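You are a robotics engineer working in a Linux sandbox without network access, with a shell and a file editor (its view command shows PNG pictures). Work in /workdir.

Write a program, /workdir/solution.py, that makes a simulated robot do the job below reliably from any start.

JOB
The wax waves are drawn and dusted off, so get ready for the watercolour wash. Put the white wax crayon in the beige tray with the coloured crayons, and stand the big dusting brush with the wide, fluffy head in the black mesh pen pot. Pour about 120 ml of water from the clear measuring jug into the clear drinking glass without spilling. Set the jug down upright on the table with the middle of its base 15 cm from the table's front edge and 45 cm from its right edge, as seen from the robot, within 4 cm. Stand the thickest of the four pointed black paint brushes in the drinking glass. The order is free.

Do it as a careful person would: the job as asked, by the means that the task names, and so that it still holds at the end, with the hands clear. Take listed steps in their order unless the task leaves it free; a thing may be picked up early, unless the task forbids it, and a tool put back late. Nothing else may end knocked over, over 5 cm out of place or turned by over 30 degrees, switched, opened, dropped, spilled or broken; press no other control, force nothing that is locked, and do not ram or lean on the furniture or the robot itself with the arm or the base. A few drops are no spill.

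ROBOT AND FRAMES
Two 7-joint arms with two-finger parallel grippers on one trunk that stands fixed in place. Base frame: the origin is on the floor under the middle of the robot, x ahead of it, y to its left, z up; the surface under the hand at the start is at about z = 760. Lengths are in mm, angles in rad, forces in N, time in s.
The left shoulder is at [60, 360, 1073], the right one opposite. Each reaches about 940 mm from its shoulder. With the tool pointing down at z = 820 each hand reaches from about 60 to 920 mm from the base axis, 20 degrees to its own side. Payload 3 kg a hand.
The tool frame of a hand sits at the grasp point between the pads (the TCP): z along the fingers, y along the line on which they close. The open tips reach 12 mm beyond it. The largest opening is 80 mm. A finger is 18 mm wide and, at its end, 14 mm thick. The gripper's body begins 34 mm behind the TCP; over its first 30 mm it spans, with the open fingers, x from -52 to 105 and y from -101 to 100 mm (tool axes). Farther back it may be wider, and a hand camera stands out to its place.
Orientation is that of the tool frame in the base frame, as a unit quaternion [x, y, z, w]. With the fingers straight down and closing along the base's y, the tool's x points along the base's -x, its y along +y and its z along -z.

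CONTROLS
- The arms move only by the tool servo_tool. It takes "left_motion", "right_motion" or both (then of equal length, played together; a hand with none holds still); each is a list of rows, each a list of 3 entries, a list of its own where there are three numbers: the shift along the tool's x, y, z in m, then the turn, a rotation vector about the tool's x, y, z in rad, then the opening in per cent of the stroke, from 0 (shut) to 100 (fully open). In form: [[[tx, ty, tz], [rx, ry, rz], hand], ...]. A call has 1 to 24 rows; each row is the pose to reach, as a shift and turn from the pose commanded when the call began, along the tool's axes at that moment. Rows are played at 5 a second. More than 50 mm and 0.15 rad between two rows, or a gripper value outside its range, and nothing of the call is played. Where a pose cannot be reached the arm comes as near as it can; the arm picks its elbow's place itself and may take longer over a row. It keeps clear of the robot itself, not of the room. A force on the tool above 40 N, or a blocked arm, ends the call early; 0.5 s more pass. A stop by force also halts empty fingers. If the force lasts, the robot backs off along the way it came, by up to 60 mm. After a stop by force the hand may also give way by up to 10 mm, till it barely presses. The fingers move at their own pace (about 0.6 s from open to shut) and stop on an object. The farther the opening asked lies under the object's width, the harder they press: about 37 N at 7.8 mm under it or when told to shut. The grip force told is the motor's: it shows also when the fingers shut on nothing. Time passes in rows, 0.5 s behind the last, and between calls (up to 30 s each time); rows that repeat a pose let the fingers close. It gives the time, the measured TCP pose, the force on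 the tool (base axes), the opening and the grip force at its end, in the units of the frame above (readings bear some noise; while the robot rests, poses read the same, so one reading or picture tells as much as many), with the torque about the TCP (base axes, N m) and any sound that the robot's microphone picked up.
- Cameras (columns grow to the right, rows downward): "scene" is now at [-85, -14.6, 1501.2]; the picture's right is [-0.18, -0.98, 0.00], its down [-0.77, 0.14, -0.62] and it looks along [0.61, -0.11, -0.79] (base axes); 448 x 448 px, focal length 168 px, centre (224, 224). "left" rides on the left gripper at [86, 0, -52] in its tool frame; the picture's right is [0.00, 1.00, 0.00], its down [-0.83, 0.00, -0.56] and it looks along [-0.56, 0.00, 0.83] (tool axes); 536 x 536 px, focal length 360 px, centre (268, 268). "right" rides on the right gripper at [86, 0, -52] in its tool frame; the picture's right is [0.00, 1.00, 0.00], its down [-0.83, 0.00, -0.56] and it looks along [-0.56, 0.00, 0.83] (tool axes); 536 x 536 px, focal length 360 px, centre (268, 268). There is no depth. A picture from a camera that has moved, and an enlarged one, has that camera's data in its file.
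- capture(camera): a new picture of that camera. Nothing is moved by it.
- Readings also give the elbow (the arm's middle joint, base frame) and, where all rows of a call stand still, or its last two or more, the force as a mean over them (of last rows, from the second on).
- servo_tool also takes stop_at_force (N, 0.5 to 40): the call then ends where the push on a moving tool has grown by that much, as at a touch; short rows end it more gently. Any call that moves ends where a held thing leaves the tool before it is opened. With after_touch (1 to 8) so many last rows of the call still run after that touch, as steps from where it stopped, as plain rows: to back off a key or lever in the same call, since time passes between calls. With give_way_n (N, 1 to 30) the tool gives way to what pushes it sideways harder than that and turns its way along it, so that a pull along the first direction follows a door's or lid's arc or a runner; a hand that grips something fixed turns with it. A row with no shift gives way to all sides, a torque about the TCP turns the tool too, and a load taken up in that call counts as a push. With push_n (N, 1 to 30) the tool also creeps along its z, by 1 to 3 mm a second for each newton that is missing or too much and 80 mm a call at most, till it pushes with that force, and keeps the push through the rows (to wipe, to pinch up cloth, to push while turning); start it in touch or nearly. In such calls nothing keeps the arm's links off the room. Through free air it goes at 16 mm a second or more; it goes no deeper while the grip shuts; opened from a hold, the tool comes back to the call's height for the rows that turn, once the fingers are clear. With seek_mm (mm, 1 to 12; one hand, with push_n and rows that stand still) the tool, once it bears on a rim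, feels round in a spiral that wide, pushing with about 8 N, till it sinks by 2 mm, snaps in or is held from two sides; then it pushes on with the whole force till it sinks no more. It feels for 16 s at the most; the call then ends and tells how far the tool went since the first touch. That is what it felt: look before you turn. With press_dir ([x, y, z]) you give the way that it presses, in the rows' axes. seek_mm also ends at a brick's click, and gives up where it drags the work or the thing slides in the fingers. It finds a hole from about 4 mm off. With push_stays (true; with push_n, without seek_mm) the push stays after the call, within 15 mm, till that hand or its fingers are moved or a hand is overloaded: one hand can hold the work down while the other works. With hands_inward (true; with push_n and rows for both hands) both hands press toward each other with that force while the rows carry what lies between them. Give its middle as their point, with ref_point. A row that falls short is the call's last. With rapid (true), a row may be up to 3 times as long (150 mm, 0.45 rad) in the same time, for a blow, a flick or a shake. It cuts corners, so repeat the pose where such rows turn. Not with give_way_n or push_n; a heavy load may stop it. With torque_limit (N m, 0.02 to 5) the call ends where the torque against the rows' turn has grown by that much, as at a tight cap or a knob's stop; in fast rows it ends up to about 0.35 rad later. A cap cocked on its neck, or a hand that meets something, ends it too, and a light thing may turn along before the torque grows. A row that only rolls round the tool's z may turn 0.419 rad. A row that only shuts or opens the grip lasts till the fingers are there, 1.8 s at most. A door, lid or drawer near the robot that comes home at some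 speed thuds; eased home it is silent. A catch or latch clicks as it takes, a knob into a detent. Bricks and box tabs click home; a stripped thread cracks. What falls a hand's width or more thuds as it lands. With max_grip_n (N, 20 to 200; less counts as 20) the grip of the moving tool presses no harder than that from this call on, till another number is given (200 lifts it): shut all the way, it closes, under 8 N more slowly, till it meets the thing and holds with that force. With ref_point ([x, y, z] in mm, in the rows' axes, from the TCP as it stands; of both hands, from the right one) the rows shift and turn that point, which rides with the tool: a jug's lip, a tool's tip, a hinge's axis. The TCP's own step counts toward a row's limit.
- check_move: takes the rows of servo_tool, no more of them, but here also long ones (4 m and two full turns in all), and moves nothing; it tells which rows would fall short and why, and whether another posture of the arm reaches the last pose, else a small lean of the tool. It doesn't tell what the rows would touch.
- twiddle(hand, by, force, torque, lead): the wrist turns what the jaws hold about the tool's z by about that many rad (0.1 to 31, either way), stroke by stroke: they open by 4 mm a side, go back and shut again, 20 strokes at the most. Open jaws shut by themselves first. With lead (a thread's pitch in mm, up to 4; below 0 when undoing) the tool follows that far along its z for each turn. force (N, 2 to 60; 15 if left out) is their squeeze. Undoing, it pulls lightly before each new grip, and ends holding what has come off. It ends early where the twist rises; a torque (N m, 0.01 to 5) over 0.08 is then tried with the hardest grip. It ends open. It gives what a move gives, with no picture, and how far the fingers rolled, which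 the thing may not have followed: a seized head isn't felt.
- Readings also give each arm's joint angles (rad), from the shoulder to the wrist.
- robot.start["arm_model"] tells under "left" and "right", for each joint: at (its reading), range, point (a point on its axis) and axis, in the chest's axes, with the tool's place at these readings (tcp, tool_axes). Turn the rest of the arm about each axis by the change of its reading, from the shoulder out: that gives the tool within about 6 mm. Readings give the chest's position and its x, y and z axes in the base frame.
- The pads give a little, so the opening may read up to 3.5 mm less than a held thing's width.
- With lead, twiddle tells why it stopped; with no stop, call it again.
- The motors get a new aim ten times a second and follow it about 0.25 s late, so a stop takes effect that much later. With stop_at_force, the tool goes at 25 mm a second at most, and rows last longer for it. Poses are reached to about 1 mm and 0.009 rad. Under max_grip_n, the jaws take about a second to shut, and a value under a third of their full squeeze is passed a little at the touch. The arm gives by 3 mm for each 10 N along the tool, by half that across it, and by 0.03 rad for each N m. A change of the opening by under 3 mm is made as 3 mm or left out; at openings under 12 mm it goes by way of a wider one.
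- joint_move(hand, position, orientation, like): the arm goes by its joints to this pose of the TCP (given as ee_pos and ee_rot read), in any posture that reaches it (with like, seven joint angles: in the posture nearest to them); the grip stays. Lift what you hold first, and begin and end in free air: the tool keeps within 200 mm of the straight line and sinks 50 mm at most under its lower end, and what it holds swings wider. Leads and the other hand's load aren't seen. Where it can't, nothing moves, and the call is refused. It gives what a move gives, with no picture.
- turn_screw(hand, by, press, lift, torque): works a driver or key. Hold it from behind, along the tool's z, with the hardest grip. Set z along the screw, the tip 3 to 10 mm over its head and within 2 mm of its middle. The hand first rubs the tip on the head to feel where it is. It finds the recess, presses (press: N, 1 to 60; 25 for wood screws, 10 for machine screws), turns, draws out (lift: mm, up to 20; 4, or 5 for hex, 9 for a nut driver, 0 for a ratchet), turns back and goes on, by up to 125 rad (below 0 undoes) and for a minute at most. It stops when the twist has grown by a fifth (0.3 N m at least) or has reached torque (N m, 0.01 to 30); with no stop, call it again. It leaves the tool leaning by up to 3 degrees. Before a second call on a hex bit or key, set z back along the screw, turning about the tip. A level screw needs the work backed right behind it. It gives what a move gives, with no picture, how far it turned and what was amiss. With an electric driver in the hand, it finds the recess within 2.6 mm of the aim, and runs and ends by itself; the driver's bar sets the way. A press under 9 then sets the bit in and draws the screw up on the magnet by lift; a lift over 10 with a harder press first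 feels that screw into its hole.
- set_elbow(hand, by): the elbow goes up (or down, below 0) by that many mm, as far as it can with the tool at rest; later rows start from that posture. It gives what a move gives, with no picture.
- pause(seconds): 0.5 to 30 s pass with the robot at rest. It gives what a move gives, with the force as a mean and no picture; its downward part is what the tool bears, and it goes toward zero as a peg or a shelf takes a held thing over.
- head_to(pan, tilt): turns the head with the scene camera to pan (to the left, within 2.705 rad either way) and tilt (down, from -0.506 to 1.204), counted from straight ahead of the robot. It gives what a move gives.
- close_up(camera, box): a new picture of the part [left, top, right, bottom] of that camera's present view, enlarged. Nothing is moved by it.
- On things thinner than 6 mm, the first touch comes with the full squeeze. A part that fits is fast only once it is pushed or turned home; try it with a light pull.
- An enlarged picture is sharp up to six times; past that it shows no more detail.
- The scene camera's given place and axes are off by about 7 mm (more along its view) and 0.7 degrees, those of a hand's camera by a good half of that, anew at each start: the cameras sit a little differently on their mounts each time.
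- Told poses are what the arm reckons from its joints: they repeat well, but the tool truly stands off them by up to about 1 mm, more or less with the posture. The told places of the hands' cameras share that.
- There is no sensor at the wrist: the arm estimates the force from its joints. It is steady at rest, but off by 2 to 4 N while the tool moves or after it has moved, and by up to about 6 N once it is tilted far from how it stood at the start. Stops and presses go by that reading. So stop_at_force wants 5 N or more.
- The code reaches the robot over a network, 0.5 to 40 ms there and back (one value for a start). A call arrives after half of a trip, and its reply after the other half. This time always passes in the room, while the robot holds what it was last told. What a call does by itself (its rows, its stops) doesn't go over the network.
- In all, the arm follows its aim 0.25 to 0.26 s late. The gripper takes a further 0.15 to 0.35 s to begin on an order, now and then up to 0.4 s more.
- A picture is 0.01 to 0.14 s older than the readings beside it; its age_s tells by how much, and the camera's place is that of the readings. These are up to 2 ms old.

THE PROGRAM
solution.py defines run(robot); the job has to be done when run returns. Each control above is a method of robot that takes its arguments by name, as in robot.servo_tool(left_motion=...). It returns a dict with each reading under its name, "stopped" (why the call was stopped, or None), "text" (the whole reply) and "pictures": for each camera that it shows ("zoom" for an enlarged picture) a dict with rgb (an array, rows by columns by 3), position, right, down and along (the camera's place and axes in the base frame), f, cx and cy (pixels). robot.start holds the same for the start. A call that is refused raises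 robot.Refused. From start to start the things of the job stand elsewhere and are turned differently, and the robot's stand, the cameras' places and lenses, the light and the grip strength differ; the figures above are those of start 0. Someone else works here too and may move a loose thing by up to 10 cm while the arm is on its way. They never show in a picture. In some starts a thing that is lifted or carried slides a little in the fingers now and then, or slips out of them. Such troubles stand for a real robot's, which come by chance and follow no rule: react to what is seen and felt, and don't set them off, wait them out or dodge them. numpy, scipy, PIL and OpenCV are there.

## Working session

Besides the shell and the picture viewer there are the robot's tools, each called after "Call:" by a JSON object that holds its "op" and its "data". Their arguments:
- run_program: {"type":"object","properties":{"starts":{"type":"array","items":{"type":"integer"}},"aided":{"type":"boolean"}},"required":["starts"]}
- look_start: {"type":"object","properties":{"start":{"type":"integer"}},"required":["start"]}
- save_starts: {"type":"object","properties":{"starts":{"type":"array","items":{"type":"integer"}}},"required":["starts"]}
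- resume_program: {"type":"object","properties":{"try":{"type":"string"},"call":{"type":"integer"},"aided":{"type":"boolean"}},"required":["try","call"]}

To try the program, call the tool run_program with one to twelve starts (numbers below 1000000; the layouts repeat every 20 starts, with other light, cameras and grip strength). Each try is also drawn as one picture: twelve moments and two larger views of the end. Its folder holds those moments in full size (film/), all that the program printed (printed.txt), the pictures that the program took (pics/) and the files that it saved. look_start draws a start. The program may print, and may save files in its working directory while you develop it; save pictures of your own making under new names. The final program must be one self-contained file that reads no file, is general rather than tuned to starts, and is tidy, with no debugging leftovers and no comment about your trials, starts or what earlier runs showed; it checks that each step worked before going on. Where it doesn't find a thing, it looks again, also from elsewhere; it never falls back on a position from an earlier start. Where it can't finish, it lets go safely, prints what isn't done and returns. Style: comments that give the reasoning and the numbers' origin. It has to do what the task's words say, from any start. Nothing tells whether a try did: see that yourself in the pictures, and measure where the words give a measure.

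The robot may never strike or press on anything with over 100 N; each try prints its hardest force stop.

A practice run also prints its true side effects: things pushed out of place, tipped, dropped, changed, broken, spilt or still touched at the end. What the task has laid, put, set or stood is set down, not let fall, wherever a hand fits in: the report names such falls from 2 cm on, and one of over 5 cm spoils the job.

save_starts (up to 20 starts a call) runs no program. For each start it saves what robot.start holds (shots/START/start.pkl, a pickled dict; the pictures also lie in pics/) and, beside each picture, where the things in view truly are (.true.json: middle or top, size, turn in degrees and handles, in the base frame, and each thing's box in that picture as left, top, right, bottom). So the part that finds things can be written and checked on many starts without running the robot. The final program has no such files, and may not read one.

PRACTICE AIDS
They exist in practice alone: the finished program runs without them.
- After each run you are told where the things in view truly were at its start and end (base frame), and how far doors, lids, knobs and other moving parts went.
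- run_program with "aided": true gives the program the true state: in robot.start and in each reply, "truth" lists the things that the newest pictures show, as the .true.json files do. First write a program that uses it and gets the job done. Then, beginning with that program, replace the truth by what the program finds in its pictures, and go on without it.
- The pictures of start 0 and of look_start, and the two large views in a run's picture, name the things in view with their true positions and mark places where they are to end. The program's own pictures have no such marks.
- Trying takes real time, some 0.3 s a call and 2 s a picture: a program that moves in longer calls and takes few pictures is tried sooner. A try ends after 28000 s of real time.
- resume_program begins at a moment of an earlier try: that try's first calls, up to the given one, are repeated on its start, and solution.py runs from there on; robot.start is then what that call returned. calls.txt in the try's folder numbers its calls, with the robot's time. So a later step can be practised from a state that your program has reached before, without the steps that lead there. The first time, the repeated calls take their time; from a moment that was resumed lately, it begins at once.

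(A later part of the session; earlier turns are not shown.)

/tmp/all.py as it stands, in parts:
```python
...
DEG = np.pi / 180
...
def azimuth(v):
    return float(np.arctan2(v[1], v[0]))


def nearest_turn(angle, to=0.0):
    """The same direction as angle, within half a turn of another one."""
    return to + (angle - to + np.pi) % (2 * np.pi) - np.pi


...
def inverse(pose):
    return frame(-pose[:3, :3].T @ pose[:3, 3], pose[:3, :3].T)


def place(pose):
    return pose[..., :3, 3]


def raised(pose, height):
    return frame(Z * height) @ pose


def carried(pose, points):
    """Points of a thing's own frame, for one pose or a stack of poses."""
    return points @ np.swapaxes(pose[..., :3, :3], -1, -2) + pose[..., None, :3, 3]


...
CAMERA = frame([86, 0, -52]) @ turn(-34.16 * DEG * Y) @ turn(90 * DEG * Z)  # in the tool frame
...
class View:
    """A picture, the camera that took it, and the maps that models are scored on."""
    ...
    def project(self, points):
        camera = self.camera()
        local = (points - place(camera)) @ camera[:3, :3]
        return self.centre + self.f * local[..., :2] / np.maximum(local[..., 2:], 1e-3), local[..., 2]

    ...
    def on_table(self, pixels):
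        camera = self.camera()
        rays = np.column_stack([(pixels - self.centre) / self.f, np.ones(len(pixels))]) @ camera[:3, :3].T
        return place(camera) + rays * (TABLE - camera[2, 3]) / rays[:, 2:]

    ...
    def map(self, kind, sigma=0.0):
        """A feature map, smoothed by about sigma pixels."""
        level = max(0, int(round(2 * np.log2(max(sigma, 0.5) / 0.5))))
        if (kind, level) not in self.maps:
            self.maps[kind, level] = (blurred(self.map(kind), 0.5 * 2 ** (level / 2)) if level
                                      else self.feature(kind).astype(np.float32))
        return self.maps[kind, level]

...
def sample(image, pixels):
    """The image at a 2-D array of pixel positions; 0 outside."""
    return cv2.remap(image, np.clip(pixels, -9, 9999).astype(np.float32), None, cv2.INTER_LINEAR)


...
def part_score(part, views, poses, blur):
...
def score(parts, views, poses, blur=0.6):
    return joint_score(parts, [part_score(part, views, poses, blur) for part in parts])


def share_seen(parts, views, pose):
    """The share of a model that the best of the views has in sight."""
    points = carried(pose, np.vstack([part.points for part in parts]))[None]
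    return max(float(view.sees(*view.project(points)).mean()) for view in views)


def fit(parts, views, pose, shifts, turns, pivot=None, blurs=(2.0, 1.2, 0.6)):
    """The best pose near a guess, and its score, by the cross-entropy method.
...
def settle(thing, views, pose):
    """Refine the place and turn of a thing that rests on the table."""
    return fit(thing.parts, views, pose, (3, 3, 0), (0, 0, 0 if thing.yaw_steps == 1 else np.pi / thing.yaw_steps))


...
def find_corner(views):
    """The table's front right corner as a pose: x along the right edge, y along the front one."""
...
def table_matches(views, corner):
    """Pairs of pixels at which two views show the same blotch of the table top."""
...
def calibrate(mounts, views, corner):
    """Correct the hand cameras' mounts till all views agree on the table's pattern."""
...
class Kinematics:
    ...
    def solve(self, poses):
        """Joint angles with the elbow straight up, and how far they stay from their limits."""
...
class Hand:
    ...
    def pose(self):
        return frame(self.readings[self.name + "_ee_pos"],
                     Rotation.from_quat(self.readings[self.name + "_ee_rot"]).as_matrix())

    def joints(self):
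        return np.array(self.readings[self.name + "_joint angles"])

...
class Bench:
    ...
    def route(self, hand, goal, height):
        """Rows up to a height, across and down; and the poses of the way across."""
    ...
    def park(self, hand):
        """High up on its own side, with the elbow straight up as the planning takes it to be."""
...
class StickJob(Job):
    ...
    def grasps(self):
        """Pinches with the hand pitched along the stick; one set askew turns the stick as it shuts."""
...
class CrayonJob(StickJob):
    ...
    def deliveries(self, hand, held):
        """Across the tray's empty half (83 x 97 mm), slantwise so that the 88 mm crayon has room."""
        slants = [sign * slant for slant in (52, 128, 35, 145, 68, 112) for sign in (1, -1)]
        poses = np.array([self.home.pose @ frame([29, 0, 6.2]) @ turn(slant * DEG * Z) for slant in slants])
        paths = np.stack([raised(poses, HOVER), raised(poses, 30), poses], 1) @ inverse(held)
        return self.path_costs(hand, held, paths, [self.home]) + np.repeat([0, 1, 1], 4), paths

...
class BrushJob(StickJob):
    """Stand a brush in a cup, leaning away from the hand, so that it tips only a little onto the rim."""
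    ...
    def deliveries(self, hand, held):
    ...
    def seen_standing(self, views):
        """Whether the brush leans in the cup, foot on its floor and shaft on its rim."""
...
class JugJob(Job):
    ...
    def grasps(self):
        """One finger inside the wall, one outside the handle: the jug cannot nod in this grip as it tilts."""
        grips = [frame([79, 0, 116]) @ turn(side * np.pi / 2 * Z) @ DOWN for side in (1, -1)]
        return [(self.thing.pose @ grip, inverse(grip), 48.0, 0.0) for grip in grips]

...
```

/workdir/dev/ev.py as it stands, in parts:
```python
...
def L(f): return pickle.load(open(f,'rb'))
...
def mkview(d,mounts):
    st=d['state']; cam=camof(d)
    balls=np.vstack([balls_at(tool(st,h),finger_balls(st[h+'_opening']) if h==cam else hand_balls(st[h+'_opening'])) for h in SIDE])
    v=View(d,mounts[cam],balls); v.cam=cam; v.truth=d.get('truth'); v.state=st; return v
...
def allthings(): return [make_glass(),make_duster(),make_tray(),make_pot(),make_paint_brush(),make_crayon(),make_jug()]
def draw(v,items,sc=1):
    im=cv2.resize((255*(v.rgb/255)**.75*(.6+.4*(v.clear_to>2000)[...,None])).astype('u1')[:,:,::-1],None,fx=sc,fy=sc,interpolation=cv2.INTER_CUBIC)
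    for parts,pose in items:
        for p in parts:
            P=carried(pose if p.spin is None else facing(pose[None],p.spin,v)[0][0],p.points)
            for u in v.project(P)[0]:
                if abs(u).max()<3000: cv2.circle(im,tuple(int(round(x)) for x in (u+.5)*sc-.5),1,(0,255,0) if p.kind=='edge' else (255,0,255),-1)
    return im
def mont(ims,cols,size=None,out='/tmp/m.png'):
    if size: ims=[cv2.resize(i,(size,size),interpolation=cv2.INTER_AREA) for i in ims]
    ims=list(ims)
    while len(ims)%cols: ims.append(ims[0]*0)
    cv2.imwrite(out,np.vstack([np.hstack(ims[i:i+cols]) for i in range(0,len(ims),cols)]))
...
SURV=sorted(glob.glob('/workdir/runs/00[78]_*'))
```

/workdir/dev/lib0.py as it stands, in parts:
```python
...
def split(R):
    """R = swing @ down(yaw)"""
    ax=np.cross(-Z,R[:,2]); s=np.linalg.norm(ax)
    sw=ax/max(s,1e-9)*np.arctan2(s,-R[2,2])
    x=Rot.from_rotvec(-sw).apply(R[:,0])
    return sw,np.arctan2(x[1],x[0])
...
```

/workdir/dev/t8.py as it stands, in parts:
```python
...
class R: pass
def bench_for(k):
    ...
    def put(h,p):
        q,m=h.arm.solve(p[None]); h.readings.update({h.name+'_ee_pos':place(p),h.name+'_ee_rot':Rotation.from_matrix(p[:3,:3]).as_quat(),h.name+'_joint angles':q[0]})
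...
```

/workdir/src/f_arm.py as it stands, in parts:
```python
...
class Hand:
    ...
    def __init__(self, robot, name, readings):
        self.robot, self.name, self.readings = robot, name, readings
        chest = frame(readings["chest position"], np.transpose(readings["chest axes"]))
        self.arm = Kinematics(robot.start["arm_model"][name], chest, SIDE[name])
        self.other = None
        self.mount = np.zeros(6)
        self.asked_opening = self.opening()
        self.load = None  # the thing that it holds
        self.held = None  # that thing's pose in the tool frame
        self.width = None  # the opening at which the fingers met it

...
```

View /workdir/runs/011_start51/film.png

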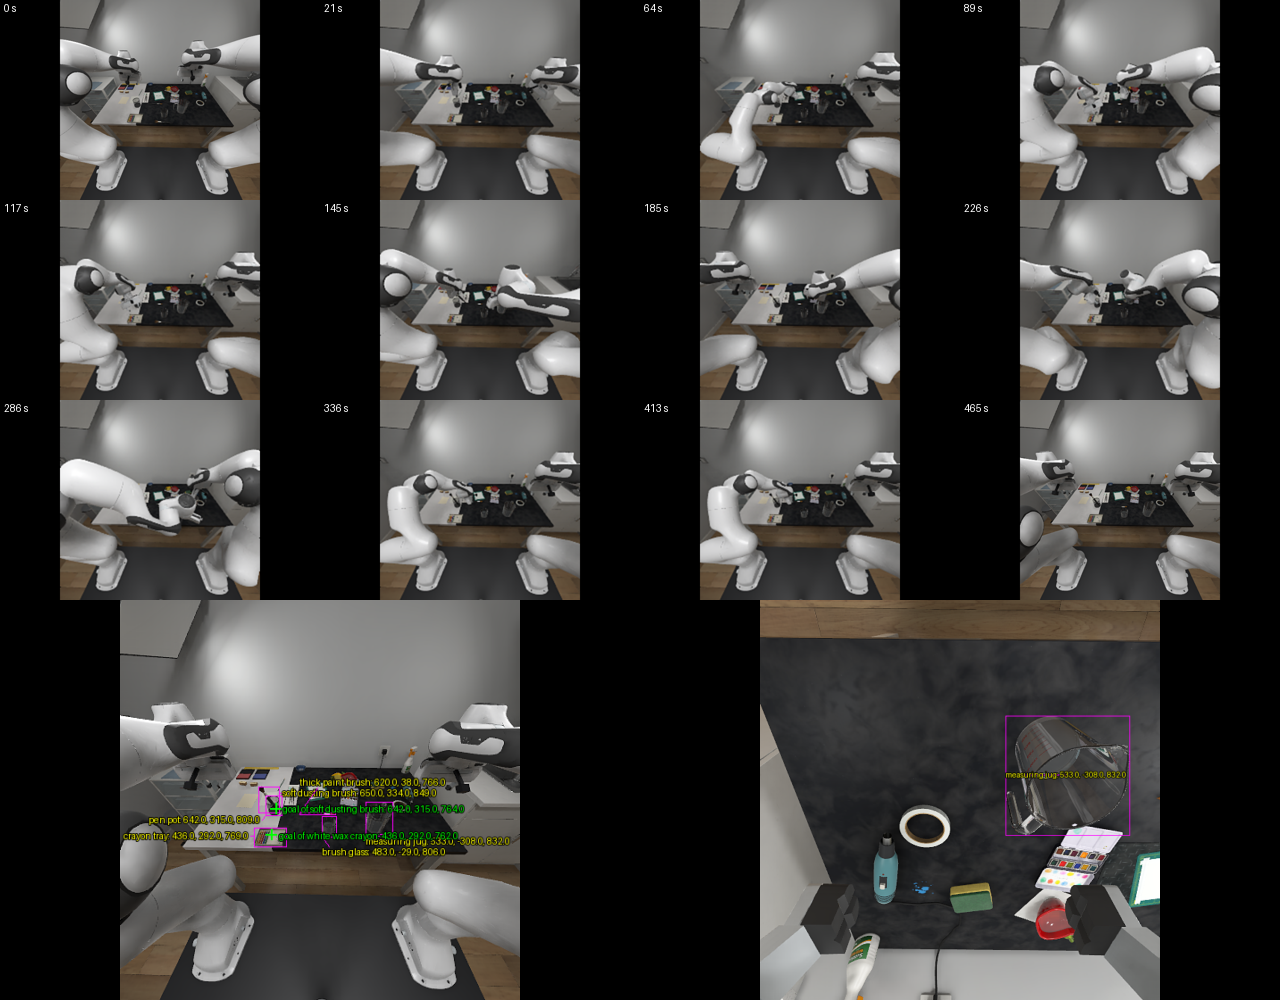

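```bash
cd /workdir; grep -n "" runs/011_start51/calls.txt | sed -n 1,12p | cut -c1-250; awk '$0 ~ /33[0-9]\./' runs/011_start51/calls.txt | head -20 | cut -c1-250; tail -12 runs/011_start51/log.txt | cut -c1-200; cat dev/t8.py; cat dev/ev.py
```

```text
1:1 0.1 s check_move
2:2 2.4 s servo_tool
3:3 2.5 s capture
4:4 2.5 s check_move
5:5 4.9 s servo_tool
6:6 4.9 s capture
7:7 5.0 s check_move
8:8 8.3 s servo_tool
9:9 8.3 s capture
10:10 8.4 s check_move
11:11 12.0 s servo_tool
12:12 12.0 s capture
177 330.0 s servo_tool
178 332.1 s servo_tool
179 332.2 s check_move
180 336.0 s servo_tool
181 336.1 s check_move
182 336.2 s check_move
183 336.3 s check_move
184 336.3 s check_move
185 336.4 s check_move
186 336.5 s check_move
187 336.6 s check_move
188 336.7 s check_move
189 336.8 s check_move
190 336.9 s check_move
191 336.9 s check_move
192 337.0 s check_move
193 337.1 s check_move
194 337.2 s check_move
195 337.2 s check_move
196 337.3 s check_move
[3703|336] cannot left (453.0,-56.8,1018.3 y45 t43)
[3704|336] cannot left (453.0,-56.8,1018.3 y45 t43)
[3707|336] cannot left (453.0,-56.8,1018.3 y45 t43)
[3709|336] cannot left (453.0,-56.8,1018.3 y45 t43)
[3711|336] cannot left (461.8,-63.5,1018.3 y60 t43)
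[3712|336] cannot left (461.8,-63.5,1018.3 y60 t43)
[3714|336] cannot left (461.8,-63.5,1018.3 y60 t43)
[3715|336] cannot left (461.8,-63.5,1018.3 y60 t43)
[3715|336] best left None None 13 (668.9,121.7,820.8 y-90 t25) [-0.2  0.7  0.5  1.9  0.2  0.5  1.6]
[3715|336] TROUBLE the thick paint brush could not be lined up
[3724|446] best left 111 (1.2, 0) 22 (619.1,61.9,891.4 y-90 t25) [-0.2  0.5  0.6  2.   0.2  0.5  1.8]
[3768|465] end
"""offline planning feasibility on all layouts"""
from ev import *
import json
class R: pass
def bench_for(k):
    r=R(); r.start=L(f'/workdir/shots/{k}/start.pkl'); b=Bench(r); tr={}
    for f in glob.glob(f'/workdir/shots/{k}/**/*.true.json',recursive=True):
        d=json.load(open(f))
        for t in (d['things'] if isinstance(d,dict) else d):
            if 'centre' in t or t['name'] not in tr: tr[t['name']]=t
    for t in b.things: t.pose=truepose(t,tr)
    b.corner=frame(np.array(tr['front of the craft table']['top'])-[135,750,0])
    def put(h,p):
        q,m=h.arm.solve(p[None]); h.readings.update({h.name+'_ee_pos':place(p),h.name+'_ee_rot':Rotation.from_matrix(p[:3,:3]).as_quat(),h.name+'_joint angles':q[0]})
    for h in (b.left,b.right):
        h.can_follow=lambda *a:True; h.follow=lambda ps,h=h,**k:put(h,ps[-1]) or True
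    b.bare_share=lambda p:1.; b.put=put; g=b.go_to_best; b.last=[]
    def gb(h,c,p):
        i=g(h,c,p); b.last.append(-1 if i is None else round(float(c[i]),1)); return i
    b.go_to_best=gb
    return b
if __name__=='__main__':
  for k in range(int(sys.argv[1]),int(sys.argv[2])):
    b=bench_for(k); out=f'{k} '; t=time.time()
    for j in [CrayonJob(b,b.crayon,b.tray),BrushJob(b,b.duster,b.pot,-99,(38,48,14)),JugJob(b),BrushJob(b,b.brush,b.glass,113,(-20,-5,-35,-50,-65))]:
        b.last.clear(); h,i=j.approach(j.deliveries)
        if h is None: out+=f'| NONE {b.last} {place(b.left.pose())} {gap(balls_at(b.left.pose(),b.left.shape()),b.obstacles()):.0f} low {lowest(balls_at(b.left.pose(),b.left.shape())):.0f}'; continue
        tool,held,w,c=j.grasps()[i]; b.put(h,raised(tool,45)); h.load,h.held=j.thing,held
        c,p=j.deliveries(h,held); i=b.go_to_best(h,c,p)
        if i is None: out+='| NODELIV'; h.load=None; continue
        (j.watch_glass if j.thing is b.jug else j.watch)(h,p[i],lambda x:0)
        out+=f'| {h.name[0]} s{place(inverse(held))[0]:.0f} t{np.arccos(min(1,-tool[2,2]))/DEG:.0f} {b.last}'
        if j.thing is b.jug:
            out+=f' A{i*15} cam{azimuth(place(h.other.pose()@CAMERA)-place(b.glass.pose))/DEG:.0f}'
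            b.park(h.other); c,p=j.places(h,held); i=b.go_to_best(h,c,p); j.watch(h,p[i],lambda x:0); out+=str(b.last[-2:])
        j.thing.pose=p[i][-1]@held; h.load=None; b.put(h,raised(p[i][-1]@frame(-55*Z),90))
    print(out,f'{time.time()-t:.0f}s',flush=True)
"""offline helpers"""
import glob,pickle,sys,time,os
src=''.join(open(f).read() for f in sorted(glob.glob('/workdir/src/[a-z]_*.py')))
open('/tmp/all.py','w').write(src); exec(compile(src,'/tmp/all.py','exec'))
np.set_printoptions(precision=2,suppress=True,linewidth=170)
def L(f): return pickle.load(open(f,'rb'))
def tool(st,h): return frame(st[h+'_ee_pos'],Rotation.from_quat(st[h+'_ee_rot']).as_matrix())
def camof(d):
    for h in SIDE:
        if np.linalg.norm(place(tool(d['state'],h)@CAMERA)-d['position'])<10: return h
    return 'scene'
def mkview(d,mounts):
    st=d['state']; cam=camof(d)
    balls=np.vstack([balls_at(tool(st,h),finger_balls(st[h+'_opening']) if h==cam else hand_balls(st[h+'_opening'])) for h in SIDE])
    v=View(d,mounts[cam],balls); v.cam=cam; v.truth=d.get('truth'); v.state=st; return v
NAMES={'glass':'brush glass','pen pot':'pen pot','jug':'measuring jug','tray':'crayon tray','white crayon':'white wax crayon','dusting brush':'soft dusting brush','thick paint brush':'thick paint brush'}
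def truepose(th,truth):
    t=truth[NAMES[th.name]]; c=np.array(t.get('centre',t.get('top'))); a=t['yaw']*DEG
    if th.name=='jug': c=c-14.5*heading(a)
    return th.resting(c[0],c[1],a)
def allthings(): return [make_glass(),make_duster(),make_tray(),make_pot(),make_paint_brush(),make_crayon(),make_jug()]
def draw(v,items,sc=1):
    im=cv2.resize((255*(v.rgb/255)**.75*(.6+.4*(v.clear_to>2000)[...,None])).astype('u1')[:,:,::-1],None,fx=sc,fy=sc,interpolation=cv2.INTER_CUBIC)
    for parts,pose in items:
        for p in parts:
            P=carried(pose if p.spin is None else facing(pose[None],p.spin,v)[0][0],p.points)
            for u in v.project(P)[0]:
                if abs(u).max()<3000: cv2.circle(im,tuple(int(round(x)) for x in (u+.5)*sc-.5),1,(0,255,0) if p.kind=='edge' else (255,0,255),-1)
    return im
def mont(ims,cols,size=None,out='/tmp/m.png'):
    if size: ims=[cv2.resize(i,(size,size),interpolation=cv2.INTER_AREA) for i in ims]
    ims=list(ims)
    while len(ims)%cols: ims.append(ims[0]*0)
    cv2.imwrite(out,np.vstack([np.hstack(ims[i:i+cols]) for i in range(0,len(ims),cols)]))
def newmounts(): return {k:np.zeros(6) for k in ('left','right','scene')}
SURV=sorted(glob.glob('/workdir/runs/00[78]_*'))
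```

```bash
cd /workdir/dev; cat > /tmp/a.py <<'EOF'
from t8 import *
b=bench_for(11)
print(b.left.arm.limits.T)
print(b.robot.start['arm_model']['left']['range'])
print(b.robot.start['arm_model']['right']['range'])
d=L('/workdir/runs/011_start51/v039.pkl')
for t in b.things: t.pose=d['poses'][t.name]
print({k:v.round(3).tolist() for k,v in d['poses'].items()},file=open('/tmp/poses.txt','w'))
j=BrushJob(b,b.brush,b.glass,113,(-20,-5,-35,-50,-65))
h=b.left
tool,held,w,c=j.grasps()[18]; b.put(h,raised(tool,45)); h.load,h.held=j.thing,held
print(h.joints())
b.park(b.right)
c,p=j.deliveries(h,held); print(c)
i=int(np.argmin([abs(nearest_turn(azimuth(x[0][:3,0])+45*DEG)) for x in p]))
rows,over=b.route(h,p[i][0],115)
q,m=h.arm.solve(np.array(rows+list(p[i][1:])))
for r,a,mm in zip(rows+list(p[i][1:]),q,m): print(place(r),a,round(mm,2))
EOF
PYTHONPATH=. python /tmp/a.py
```

```text
Traceback (most recent call last):
  File "/tmp/a.py", line 1, in <module>
    from t8 import *
  File "/workdir/dev/t8.py", line 2, in <module>
    from ev import *
  File "/workdir/dev/ev.py", line 4, in <module>
    open('/tmp/all.py','w').write(src); exec(compile(src,'/tmp/all.py','exec'))
                                        ~~~~^^^^^^^^^^^^^^^^^^^^^^^^^^^^^^^^^^^
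  File "/tmp/all.py", line 16, in <module>
    import cv2
ModuleNotFoundError: No module named 'cv2'
```

```bash
cd /workdir/dev; echo $PYTHONPATH; cp /tmp/a.py tmp_a.py; python tmp_a.py
```

```text
[[-2.86 -1.73 -2.86  0.5  -2.86  0.1  -3.65]
 [ 2.86  1.73  2.86  3.04  2.86  3.12  2.08]]
[[-2.86234, 2.86234], [-1.72788, 1.72788], [-2.86234, 2.86234], [0.10472, 3.03687], [-2.86234, 2.86234], [-0.57596, 3.12414], [-3.64774, 2.07694]]
[[-2.86234, 2.86234], [-1.72788, 1.72788], [-2.86234, 2.86234], [0.10472, 3.03687], [-2.86234, 2.86234], [-0.57596, 3.12414], [-3.64774, 2.07694]]
[0.32 0.65 0.   1.84 0.73 0.65 1.29]
[ inf  inf  inf  inf  inf  inf  inf 2.89 0.86 0.01 0.   0.   0.   0.   0.   0.   0.   0.   0.06 1.09  inf  inf  inf  inf]
[671.   120.17 826.7 ] [0.32 0.64 0.   1.84 0.73 0.65 1.29] 0.55
[671.   120.17 841.26] [0.32 0.61 0.   1.85 0.71 0.67 1.31] 0.57
[671.   120.17 855.82] [0.31 0.58 0.   1.86 0.69 0.69 1.33] 0.59
[671.   120.17 870.37] [0.31 0.55 0.   1.87 0.67 0.71 1.35] 0.61
[671.   120.17 884.93] [0.31 0.53 0.   1.87 0.66 0.72 1.37] 0.62
[671.   120.17 890.75] [0.31 0.51 0.   1.87 0.65 0.73 1.38] 0.63
[670.47 119.66 891.4 ] [0.31 0.51 0.   1.87 0.64 0.74 1.37] 0.64
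[669.13 118.33 893.01] [0.31 0.51 0.   1.87 0.62 0.74 1.32] 0.64
[667.79 116.93 894.65] [0.31 0.51 0.   1.87 0.6  0.75 1.28] 0.65
[666.44 115.44 896.29] [0.32 0.5  0.   1.86 0.58 0.76 1.23] 0.66
[665.08 113.88 897.94] [0.32 0.5  0.   1.86 0.56 0.76 1.19] 0.66
[663.69 112.24 899.59] [0.33 0.5  0.   1.86 0.54 0.77 1.14] 0.67
[662.28 110.53 901.25] [0.33 0.5  0.   1.86 0.52 0.78 1.1 ] 0.68
[660.83 108.74 902.9 ] [0.33 0.49 0.   1.85 0.5  0.79 1.05] 0.69
[659.36 106.88 904.56] [0.34 0.49 0.   1.85 0.48 0.8  1.01] 0.7
[657.84 104.95 906.21] [0.34 0.49 0.   1.85 0.46 0.81 0.96] 0.71
[656.28 102.95 907.85] [0.35 0.49 0.   1.84 0.45 0.82 0.92] 0.72
[654.67 100.89 909.48] [0.35 0.48 0.   1.84 0.43 0.83 0.87] 0.73
[653.01  98.77 911.11] [0.36 0.48 0.   1.84 0.41 0.84 0.82] 0.74
[651.29  96.59 912.72] [0.36 0.48 0.   1.83 0.4  0.85 0.78] 0.75
[649.51  94.35 914.31] [0.37 0.48 0.   1.83 0.38 0.86 0.73] 0.76
[647.68  92.06 915.9 ] [0.37 0.48 0.   1.82 0.37 0.87 0.68] 0.77
[645.77  89.73 917.46] [0.38 0.48 0.   1.82 0.35 0.89 0.63] 0.79
[643.8   87.36 919.01] [0.38 0.48 0.   1.81 0.34 0.9  0.59] 0.8
[641.76  84.95 920.54] [0.39 0.47 0.   1.81 0.32 0.91 0.54] 0.81
[639.64  82.51 922.05] [0.39 0.47 0.   1.8  0.31 0.92 0.49] 0.82
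[637.45  80.05 923.54] [0.4  0.47 0.   1.8  0.3  0.94 0.44] 0.84
[635.19  77.56 925.01] [0.41 0.47 0.   1.8  0.28 0.95 0.39] 0.85
[632.84  75.06 926.47] [0.41 0.47 0.   1.79 0.27 0.96 0.34] 0.86
[630.42  72.54 927.9 ] [0.42 0.47 0.   1.79 0.26 0.97 0.29] 0.87
[627.92  70.03 929.32] [0.42 0.47 0.   1.78 0.25 0.99 0.24] 0.89
[625.35  67.51 930.71] [0.43 0.47 0.   1.78 0.24 1.   0.19] 0.9
[622.69  65.   932.09] [0.44 0.47 0.   1.77 0.23 1.01 0.14] 0.91
[619.96  62.5  933.46] [0.44 0.47 0.   1.77 0.22 1.03 0.09] 0.93
[617.15  60.02 934.81] [0.45 0.47 0.   1.76 0.21 1.04 0.04] 0.94
[614.26  57.56 936.14] [ 0.46  0.46  0.    1.76  0.2   1.05 -0.02] 0.95
[611.3   55.12 937.47] [ 0.46  0.46  0.    1.75  0.19  1.07 -0.07] 0.97
[608.27  52.72 938.78] [ 0.47  0.46  0.    1.75  0.18  1.08 -0.12] 0.98
[605.17  50.36 940.08] [ 0.48  0.46  0.    1.75  0.17  1.1  -0.17] 1.0
[602.    48.03 941.38] [ 0.48  0.46  0.    1.74  0.16  1.11 -0.23] 1.01
[598.77  45.76 942.67] [ 0.49  0.46  0.    1.74  0.15  1.12 -0.28] 1.02
[595.48  43.53 943.95] [ 0.5   0.46  0.    1.74  0.15  1.14 -0.33] 1.04
[592.13  41.36 945.24] [ 0.51  0.46  0.    1.73  0.14  1.15 -0.39] 1.05
[588.73  39.24 946.53] [ 0.51  0.46  0.    1.73  0.13  1.17 -0.44] 1.07
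[585.28  37.18 947.81] [ 0.52  0.46  0.    1.73  0.12  1.18 -0.49] 1.08
[581.79  35.19 949.11] [ 0.53  0.45  0.    1.72  0.12  1.2  -0.55] 1.1
[578.26  33.26 950.41] [ 0.53  0.45  0.    1.72  0.11  1.21 -0.6 ] 1.11
[574.69  31.41 951.71] [ 0.54  0.45  0.    1.72  0.11  1.22 -0.66] 1.12
[571.09  29.62 953.03] [ 0.55  0.45  0.    1.71  0.1   1.24 -0.71] 1.14
[567.47  27.91 954.36] [ 0.55  0.45  0.    1.71  0.09  1.25 -0.77] 1.15
[563.82  26.27 955.71] [ 0.56  0.45  0.    1.71  0.09  1.27 -0.83] 1.17
[560.17  24.7  957.07] [ 0.57  0.45  0.    1.7   0.08  1.28 -0.88] 1.18
[556.5   23.21 958.45] [ 0.57  0.45  0.    1.7   0.08  1.3  -0.94] 1.2
[552.83  21.79 959.84] [ 0.58  0.45  0.    1.7   0.07  1.31 -0.99] 1.2
[549.16  20.45 961.26] [ 0.59  0.44  0.    1.7   0.07  1.33 -1.05] 1.2
[545.5   19.19 962.69] [ 0.59  0.44  0.    1.69  0.07  1.34 -1.11] 1.19
[541.85  18.   964.15] [ 0.6   0.44  0.    1.69  0.06  1.36 -1.16] 1.19
[538.21  16.88 965.63] [ 0.6   0.44  0.    1.69  0.06  1.37 -1.22] 1.19
[534.6   15.83 967.13] [ 0.61  0.44  0.    1.69  0.05  1.39 -1.28] 1.19
[531.02  14.86 968.66] [ 0.62  0.44  0.    1.68  0.05  1.4  -1.34] 1.18
[527.48  13.95 970.2 ] [ 0.62  0.44  0.    1.68  0.05  1.42 -1.4 ] 1.18
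[523.97  13.1  971.77] [ 0.63  0.44  0.    1.68  0.04  1.43 -1.45] 1.18
[520.5   12.32 973.37] [ 0.63  0.44  0.    1.67  0.04  1.45 -1.51] 1.17
[517.09  11.6  974.98] [ 0.64  0.44  0.    1.67  0.04  1.46 -1.57] 1.17
[513.72  10.93 976.61] [ 0.64  0.44  0.    1.67  0.03  1.48 -1.63] 1.17
[510.41  10.32 978.27] [ 0.65  0.44  0.    1.66  0.03  1.5  -1.69] 1.16
[507.16   9.76 979.94] [ 0.66  0.44  0.    1.66  0.03  1.51 -1.75] 1.16
[503.97   9.24 981.63] [ 0.66  0.44  0.    1.65  0.02  1.53 -1.81] 1.15
[500.85   8.77 983.33] [ 0.67  0.44  0.    1.65  0.02  1.54 -1.87] 1.15
[497.8    8.33 985.04] [ 0.67  0.44  0.    1.65  0.02  1.56 -1.93] 1.15
[494.82   7.92 986.77] [ 0.68  0.44  0.    1.64  0.02  1.58 -1.99] 1.14
[491.91   7.55 988.5 ] [ 0.68  0.44  0.    1.64  0.01  1.59 -2.05] 1.14
[489.08   7.2  990.24] [ 0.68  0.44  0.    1.63  0.01  1.61 -2.11] 1.13
[486.32   6.87 991.99] [ 0.69  0.44  0.    1.63  0.01  1.62 -2.17] 1.13
[483.65   6.56 993.73] [ 0.69  0.44  0.    1.62  0.01  1.64 -2.23] 1.12
[481.05   6.26 995.47] [ 0.7   0.44  0.    1.61  0.    1.66 -2.29] 1.11
[478.53   5.96 997.2 ] [ 0.7   0.44  0.    1.61  0.    1.67 -2.35] 1.11
[476.09   5.67 998.93] [ 0.71  0.45  0.    1.6  -0.    1.69 -2.41] 1.1
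[ 473.73    5.38 1000.64] [ 0.71  0.45  0.    1.59 -0.    1.71 -2.47] 1.09
[ 471.45    5.08 1002.34] [ 0.71  0.45  0.    1.59 -0.01  1.72 -2.53] 1.09
[ 469.24    4.77 1004.02] [ 0.72  0.46  0.    1.58 -0.01  1.74 -2.59] 1.06
[ 467.11    4.45 1005.68] [ 0.72  0.46  0.    1.57 -0.01  1.76 -2.65] 0.99
[ 465.05    4.11 1007.31] [ 0.73  0.46  0.    1.56 -0.01  1.78 -2.72] 0.93
[ 463.06    3.75 1008.91] [ 0.73  0.47  0.    1.55 -0.01  1.79 -2.78] 0.87
[ 461.13    3.37 1010.48] [ 0.73  0.47  0.    1.54 -0.01  1.81 -2.84] 0.81
[ 459.27    2.96 1012.02] [ 0.74  0.48  0.    1.53 -0.02  1.83 -2.9 ] 0.75
[ 457.47    2.51 1013.52] [ 0.74  0.48  0.    1.52 -0.02  1.84 -2.96] 0.69
[ 455.73    2.03 1014.97] [ 0.74  0.49  0.    1.51 -0.02  1.86 -3.02] 0.62
[ 454.04    1.52 1016.39] [ 0.75  0.49  0.    1.5  -0.02  1.88 -3.09] 0.56
[ 452.4     0.96 1017.75] [ 0.75  0.5   0.    1.49 -0.02  1.9  -3.15] 0.5
[ 451.76    0.73 1018.29] [ 0.75  0.5   0.    1.49 -0.02  1.9  -3.17] 0.47
[ 451.76    0.73 1018.29] [ 0.75  0.5   0.    1.49 -0.02  1.9  -3.17] 0.47
[451.76   0.73 975.29] [ 0.75  0.54  0.    1.54 -0.02  1.81 -3.17] 0.48
[463.3  -10.81 903.29] [ 0.75  0.68  0.    1.5  -0.02  1.71 -3.17] 0.48
```

```bash
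cd /workdir/dev; cat >> ev.py <<'EOF'
def V(run,n):
    d=L(glob.glob(f'/workdir/runs/*{run}/v{n:03d}.pkl')[-1]) if not os.path.isdir(str(run)) else L(f'{run}/v{n:03d}.pkl')
    v=View.__new__(View); v.__dict__.update(d); v.rgb=v.rgb.astype('f4'); v.clear_to=v.clear_to.astype('f4'); v.maps={}; return v
def TH(name): return {t.name:t for t in allthings()}[name]
def parts_report(th,views,pose,blur=.6): return ' '.join(f'{p.kind}{part_score(p,views,pose[None],blur)[0]:.2f}' for p in th.parts)+f' = {score(th.parts,views,pose[None],blur)[0]:.2f}'
EOF
cat > tmp_a.py <<'EOF'
from ev import *
ims=[]
for run,n,name in [('start40',8,'white crayon'),('start51',8,'white crayon'),('start51',9,'white crayon'),('start40',14,'dusting brush'),('start51',14,'dusting brush'),('start51',15,'dusting brush')]:
    v=V(run,n); th=TH(name); p=v.other@v.held
    p,s=fit(th.parts,[v],p,(2,1,2),np.array([.7,2,.7])*DEG,v.other)
    print(run,n,parts_report(th,[v],p)); ims.append(draw(v,[(th.parts,p)]))
mont(ims,3)
EOF
python tmp_a.py
```

```text
start40 8 black1.00 black0.40 white0.38 white0.10 white0.40 white0.40 not busy0.73 not busy0.60 grey0.75 edge0.30 edge0.37 edge0.51 = 0.57
start51 8 black0.67 black0.40 white0.79 white0.86 white0.40 white0.40 not busy0.51 not busy0.51 grey0.87 edge0.23 edge0.50 edge0.41 = 0.64
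start51 9 black0.57 black0.40 white0.99 white0.99 white0.50 white0.40 not busy0.53 not busy0.69 grey0.90 edge0.59 edge0.52 edge0.16 = 0.69
start40 14 warm0.93 warm0.46 white0.40 black1.00 edge1.17 edge1.02 edge0.62 edge0.38 edge0.45 = 0.72
start51 14 warm0.40 warm0.40 white0.40 black1.00 edge1.19 edge1.11 edge0.58 edge0.24 edge0.62 = 0.62
start51 15 warm0.40 warm0.40 white0.56 black1.00 edge1.03 edge1.00 edge0.33 edge0.25 edge0.66 = 0.63
```

View /tmp/m.png

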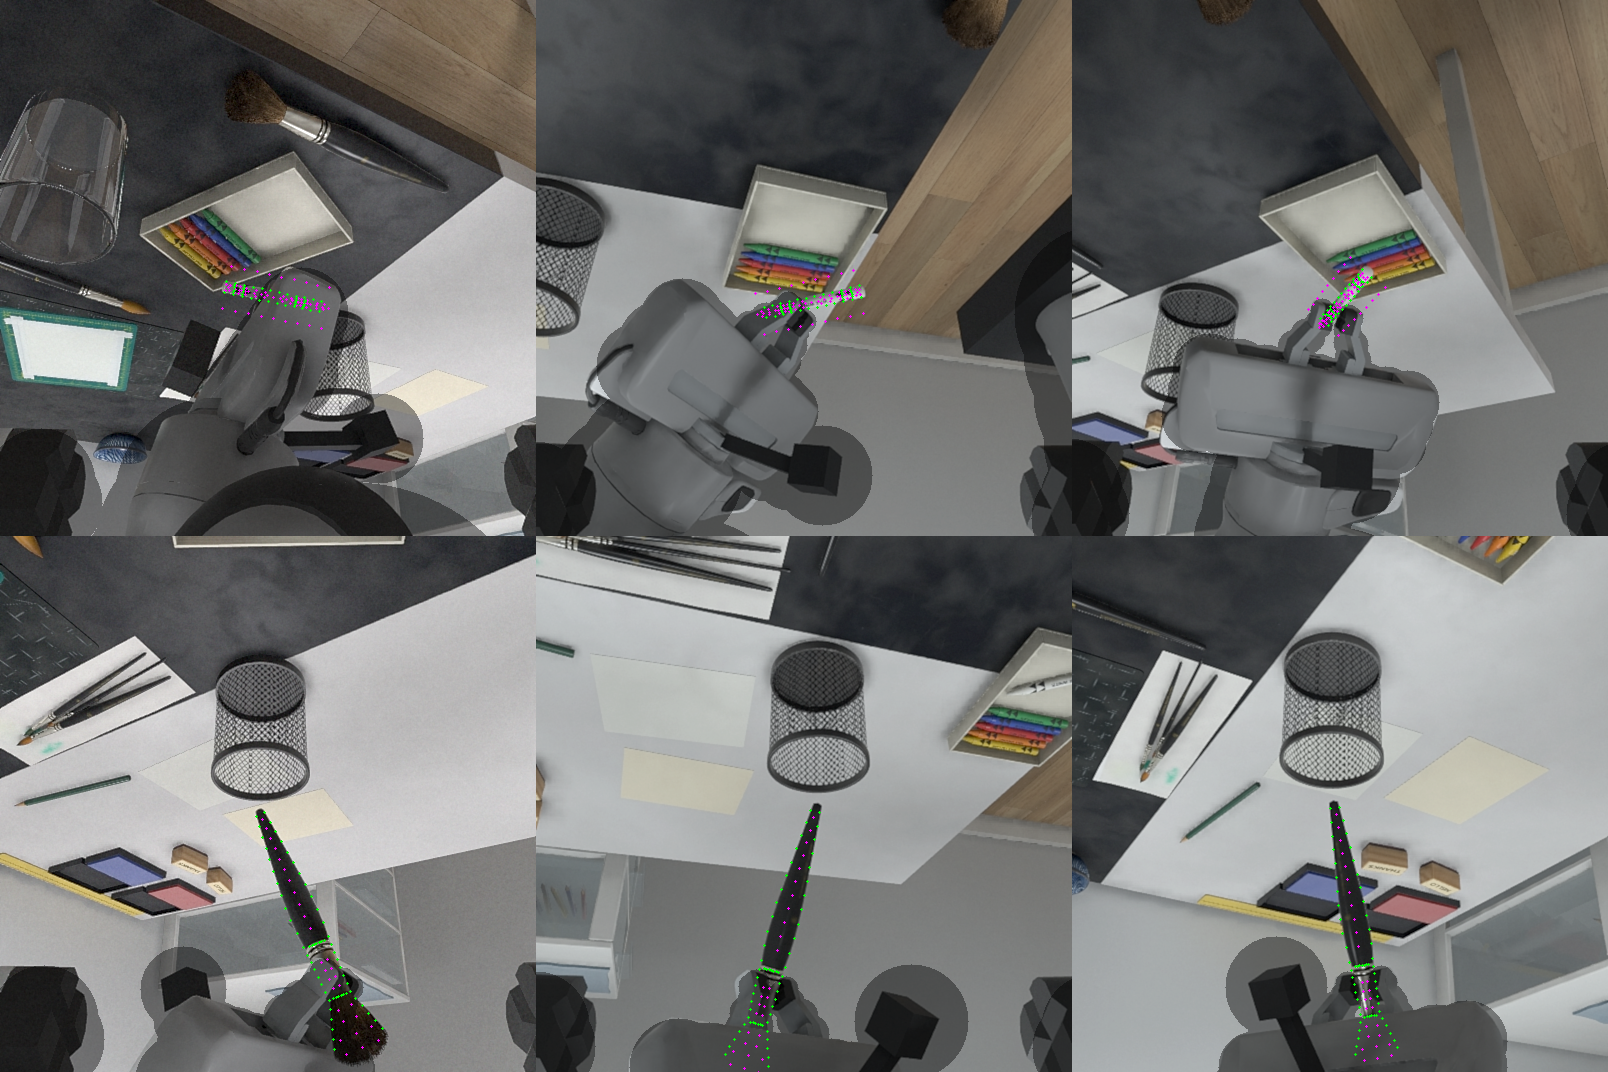

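```bash
cd /workdir/dev; cat > tmp_a.py <<'EOF'
from ev import *
ims=[]
th=TH('jug')
for ns in [(17,),(16,),(17,16),(18,)]:
    vs=[V('start40',n) for n in ns]; p,s=settle(th,vs,vs[0].poses['jug'])
    print(ns,place(p),parts_report(th,vs,p))
    if len(ns)==1: ims.append(draw(vs[0],[(th.parts,p)]))
th=TH('thick paint brush')
class B: left=right=None
g=TH('glass'); 
for n in (42,43):
    v=V('start40',n); g.pose=v.poses['glass']; j=BrushJob(B,th,g,113,()); th.least_score=0; j.seen_standing([v])
    print(n,parts_report(th,[v],th.pose)); ims.append(draw(v,[(th.parts,th.pose)]))
ims.append(draw(V('start40',10),[]))
mont(ims,3)
EOF
python tmp_a.py
```

```text
(17,) [ 464.81 -287.69  760.  ] edge0.48 edge0.42 edge0.77 edge0.59 = 0.58
(16,) [ 466.17 -279.43  760.  ] edge0.52 edge0.51 edge0.21 edge0.34 = 0.55
(17, 16) [ 463.85 -285.86  760.  ] edge0.31 edge0.23 edge0.69 edge0.55 = 0.41
(18,) [ 465.91 -281.74  760.  ] edge0.48 edge0.65 edge0.20 edge0.20 = 0.53
42 warm0.40 warm0.44 white0.84 black0.99 not warm1.00 edge0.55 edge0.76 edge0.18 edge0.03 edge0.09 = 0.57
43 warm0.76 warm0.28 white0.68 black1.00 not warm1.00 edge0.61 edge0.35 edge0.26 edge0.41 edge0.55 = 0.65
```

View /tmp/m.png

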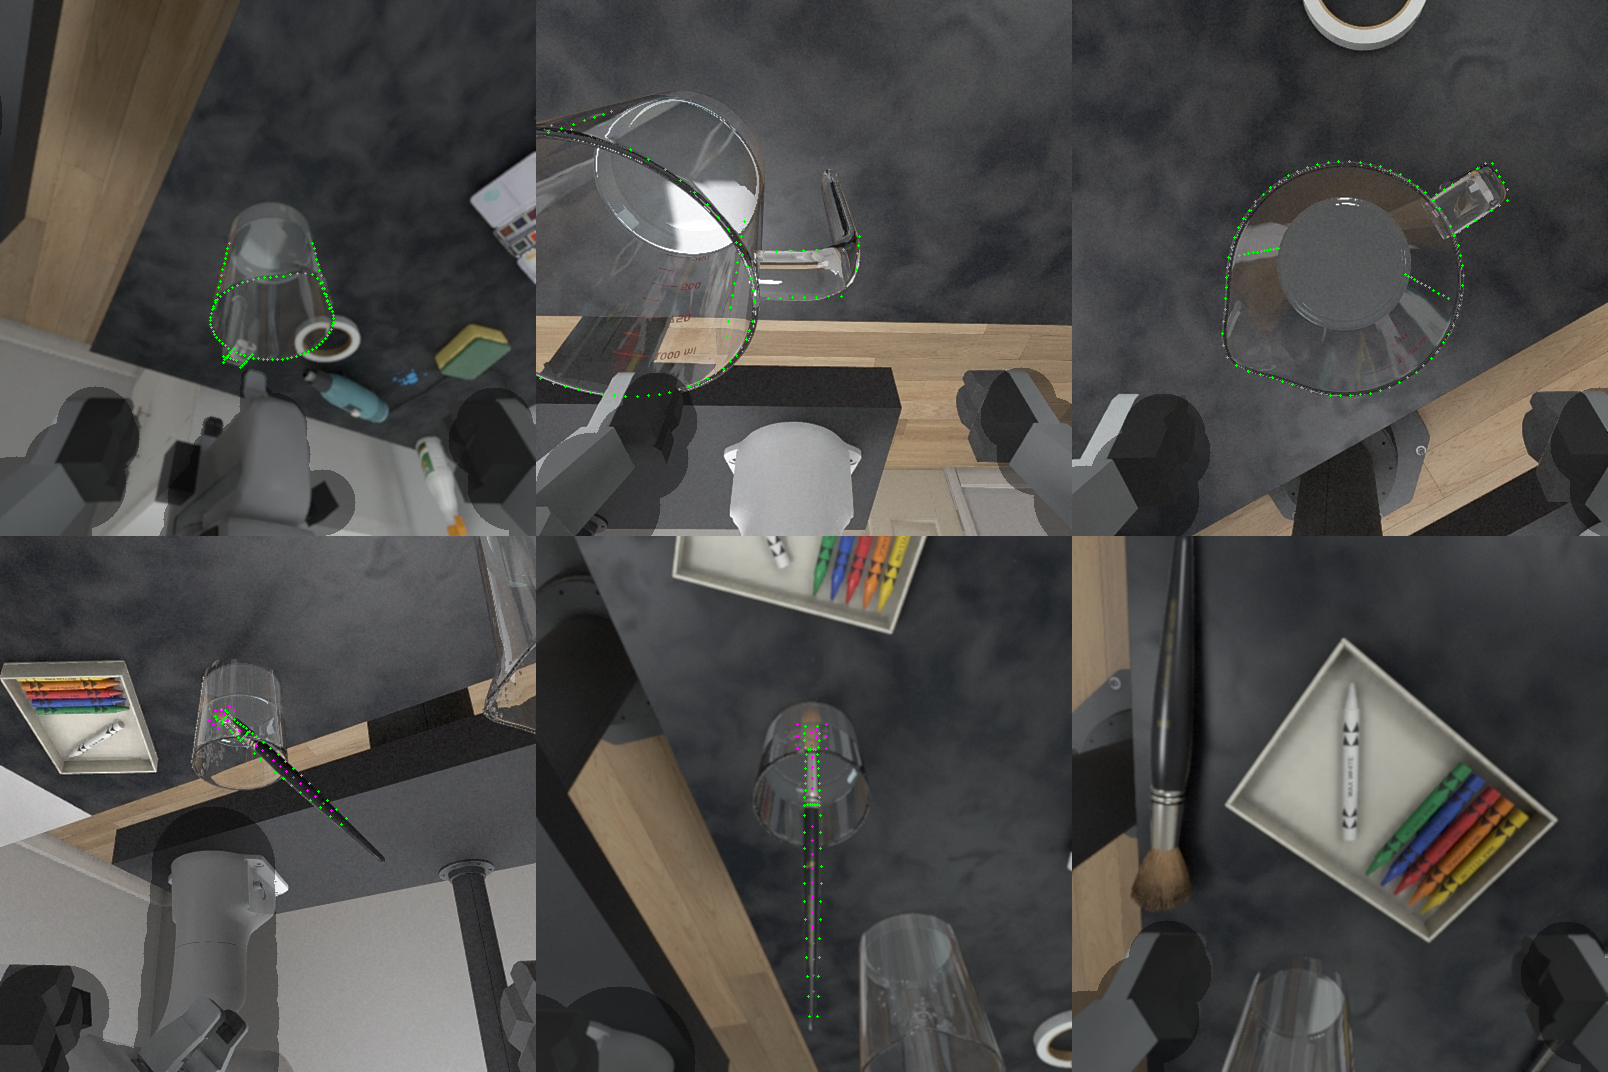

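```bash
cd /workdir/dev; cat t2.py; cat > t9.py <<'EOF'
"""calibration check on real runs: per-view offsets of things from truth"""
from t8 import *
def check(run,recal=False,verbose=True):
    k=int(run.split('start')[-1])%20; b=bench_for(k)
    vs=[V(run,n) for n in range(7)]; m={}
    for n in range(7,40):
        v=V(run,n); m.setdefault(v.cam,v.mount)
        if len(m)==2: break
    for v in vs: v.mount=m[v.cam]
    if recal:
        for x in m.values(): x[:]=0
        calibrate([m['left'],m['right']],vs,find_corner(vs)[0])
    print(run,{k:np.r_[x[:3],x[3:]/DEG] for k,x in m.items()})
    mt=table_matches(vs,b.corner)
    print(' '.join(f'{a.n}{c.n}:{len(h)}/{np.median(np.linalg.norm(a.on_table(h)-c.on_table(t),axis=1)):.1f}' for a,h,c,t in mt))
    for th in b.things:
        out=[]
        for v in vs:
            if share_seen(th.parts,[v],th.pose)>.9:
                p,s=settle(th,[v],th.pose); out.append(f'{v.n}{v.cam[0]}{(place(p)-place(th.pose))[:2].round(1)}')
        if verbose: print(th.name,*out)
if __name__=='__main__':
    for r in sys.argv[1:]: check(r)
EOF
python t9.py start40 start51
```

```text
from ev import *
M={}
for r in SURV:
    m=newmounts(); vs=[mkview(L(f),m) for f in sorted(glob.glob(r+'/0[0-5]_*.pkl'))]
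    t=time.time(); c,s=find_corner(vs); f=np.array(vs[-1].truth['front of the craft table']['top'])-[135,750,0]
    out=f'{r[-2:]} {(place(c)-f)[:2].round(0)} {s:.2f} '
    calibrate([m[k] for k in SIDE],vs,c); c,s=find_corner(vs); ma=table_matches(vs,c)
    g=np.vstack([a.on_table(h)-b.on_table(k) for a,h,b,k in ma])
    out+=f'{(place(c)-f)[:2].round(1)} {s:.2f} n{len(g)} med{np.median(np.linalg.norm(g,axis=1)):.2f} {time.time()-t:.0f}s '
    M[r]=m
    for th,fn in zip(allthings(),sorted(glob.glob(r+'/[01]?_*.pkl'))[6:]):
        v=mkview(L(fn),m); tp=truepose(th,v.truth); p,s=settle(th,[v],tp); e=place(inverse(tp)@p) if th.yaw_steps>1 else place(p)-place(tp)
        out+=f'|{th.name[:3]} {e[0]:.1f},{e[1]:.1f} {s:.2f}'
    print(out,flush=True)
pickle.dump(M,open('mounts.pkl','wb'))
print(np.std([m[h] for m in M.values() for h in SIDE],0)/[1,1,1,DEG,DEG,DEG],np.mean([m[h] for m in M.values() for h in SIDE],0)/[1,1,1,DEG,DEG,DEG])
start40 {'left': array([-6.62, -0.76,  9.85, -0.09,  0.14, -0.27]), 'right': array([-9.06,  0.82,  1.1 , -0.31,  0.33,  0.71])}
01:7/0.9 04:8/0.3 05:14/0.3 06:8/0.8 12:32/0.7 14:54/0.7 15:36/1.1 16:7/0.6 23:42/0.6 24:29/0.8 25:27/1.0 26:1/1.9 35:1/0.3 45:39/0.6 46:17/0.7 56:11/0.5
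tray 0l[-0.3  1.5] 4l[-2.6 -3. ] 5l[-0.8  0.8]
pen pot 0l[-0.6 -2.9]
jug 1r[-1.9 -1.3] 2r[-1.6  0.3] 5l[0.3 4.6]
glass 1r[ 0.5 -2.5] 4l[ 1.7 -1. ] 5l[-0.1 -1.6]
dusting brush 0l[ 0.9 -1.1] 4l[1.8 0.1] 5l[ 0.5 -1.7]
thick paint brush 4l[ 1.3 -1.4] 5l[1.9 1.1] 6l[ 1.7 -1.5]
white crayon 0l[-2.8 -3. ] 4l[-0.  -2.4] 6l[ 0.5 -1.7]
start51 {'left': array([ 3.32,  3.28,  2.08, -0.31, -0.14,  0.31]), 'right': array([-1.86, -1.17,  1.56, -0.06,  0.05, -0.24])}
01:15/0.7 04:24/0.5 05:23/0.3 06:12/0.4 12:31/0.5 13:5/0.6 14:45/0.3 15:39/0.6 16:15/0.3 23:67/0.3 24:14/0.4 25:26/0.6 35:26/0.8 45:43/0.4 46:32/0.3 56:26/0.6
tray 0l[ 1.2 -1.2] 4l[ 1.3 -1.4]
pen pot 0l[-2.7  0.3]
jug 2r[-0.9 -0.6] 5l[ 0.2 -2.6]
glass 1r[-1.  -0.5] 4l[0.7 1.6] 5l[-1.4  0.6]
dusting brush 1r[ 1.7 -0.4] 2r[ 1.2 -0.4] 4l[ 0.7 -0.7] 5l[-0.6 -2.4]
thick paint brush 4l[1.3 0.7] 5l[ 0.9 -0.6] 6l[ 0.9 -0.3]
white crayon 6l[ 0.7 -1.5]
```

```bash
cd /workdir/dev; cat > tmp_a.py <<'EOF'
from ev import *
M=L('mounts.pkl')
# virtual nominal camera, plane depth 95
S=5
uu,vv=np.meshgrid(np.arange(0,160,1/S),np.arange(370,536,1/S))
P=np.dstack([(uu-267.5)/360,(vv-267.5)/360,np.ones_like(uu)])*92
acc=[];eds=[]
for r in SURV:
    m=M[r]
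    for f in sorted(glob.glob(r+'/[01]?_*.pkl')):
        d=L(f)
        v=mkview(d,m)
        if v.cam=='scene' or v.f>450: continue
        for sx in (1,-1):
            W=carried(v.told,(P*[sx,1,1]).reshape(-1,3)).reshape(P.shape)
            px=v.project(W)[0]
            acc.append(sample(v.map('tone'),px)); eds.append(sample(v.map('edge'),px)*[1,sx])
print(len(acc), [round(L(sorted(glob.glob(r+'/00_*.pkl'))[0])['f']) for r in SURV])
a=np.mean(acc,0); e=np.linalg.norm(np.mean(eds,0),axis=-1)
im=np.hstack([np.clip((a-60)*1.8,0,255),np.clip(e*300,0,255)]).astype('u1'); im=cv2.cvtColor(im,8)
for x in (-9,9):
  for y in (-40,-54):
    for z in (12,-8):
        c=carried(inverse(CAMERA),np.array([[x,y,z]],float))[0]; u=(267.5+360*c[:2]/c[2]-[0,370])*S
        cv2.circle(im,tuple(u.astype(int)),3,(0,255,0),-1); cv2.putText(im,f'{x},{y},{z}',tuple(u.astype(int)),0,.4,(0,255,255))
for k in range(0,160,20): cv2.line(im,(800+k*S,0),(800+k*S,10),(0,0,255))
cv2.imwrite('/tmp/m.png',im)
EOF
python tmp_a.py
```

```text
bash:  2944 Killed                     python tmp_a.py
```

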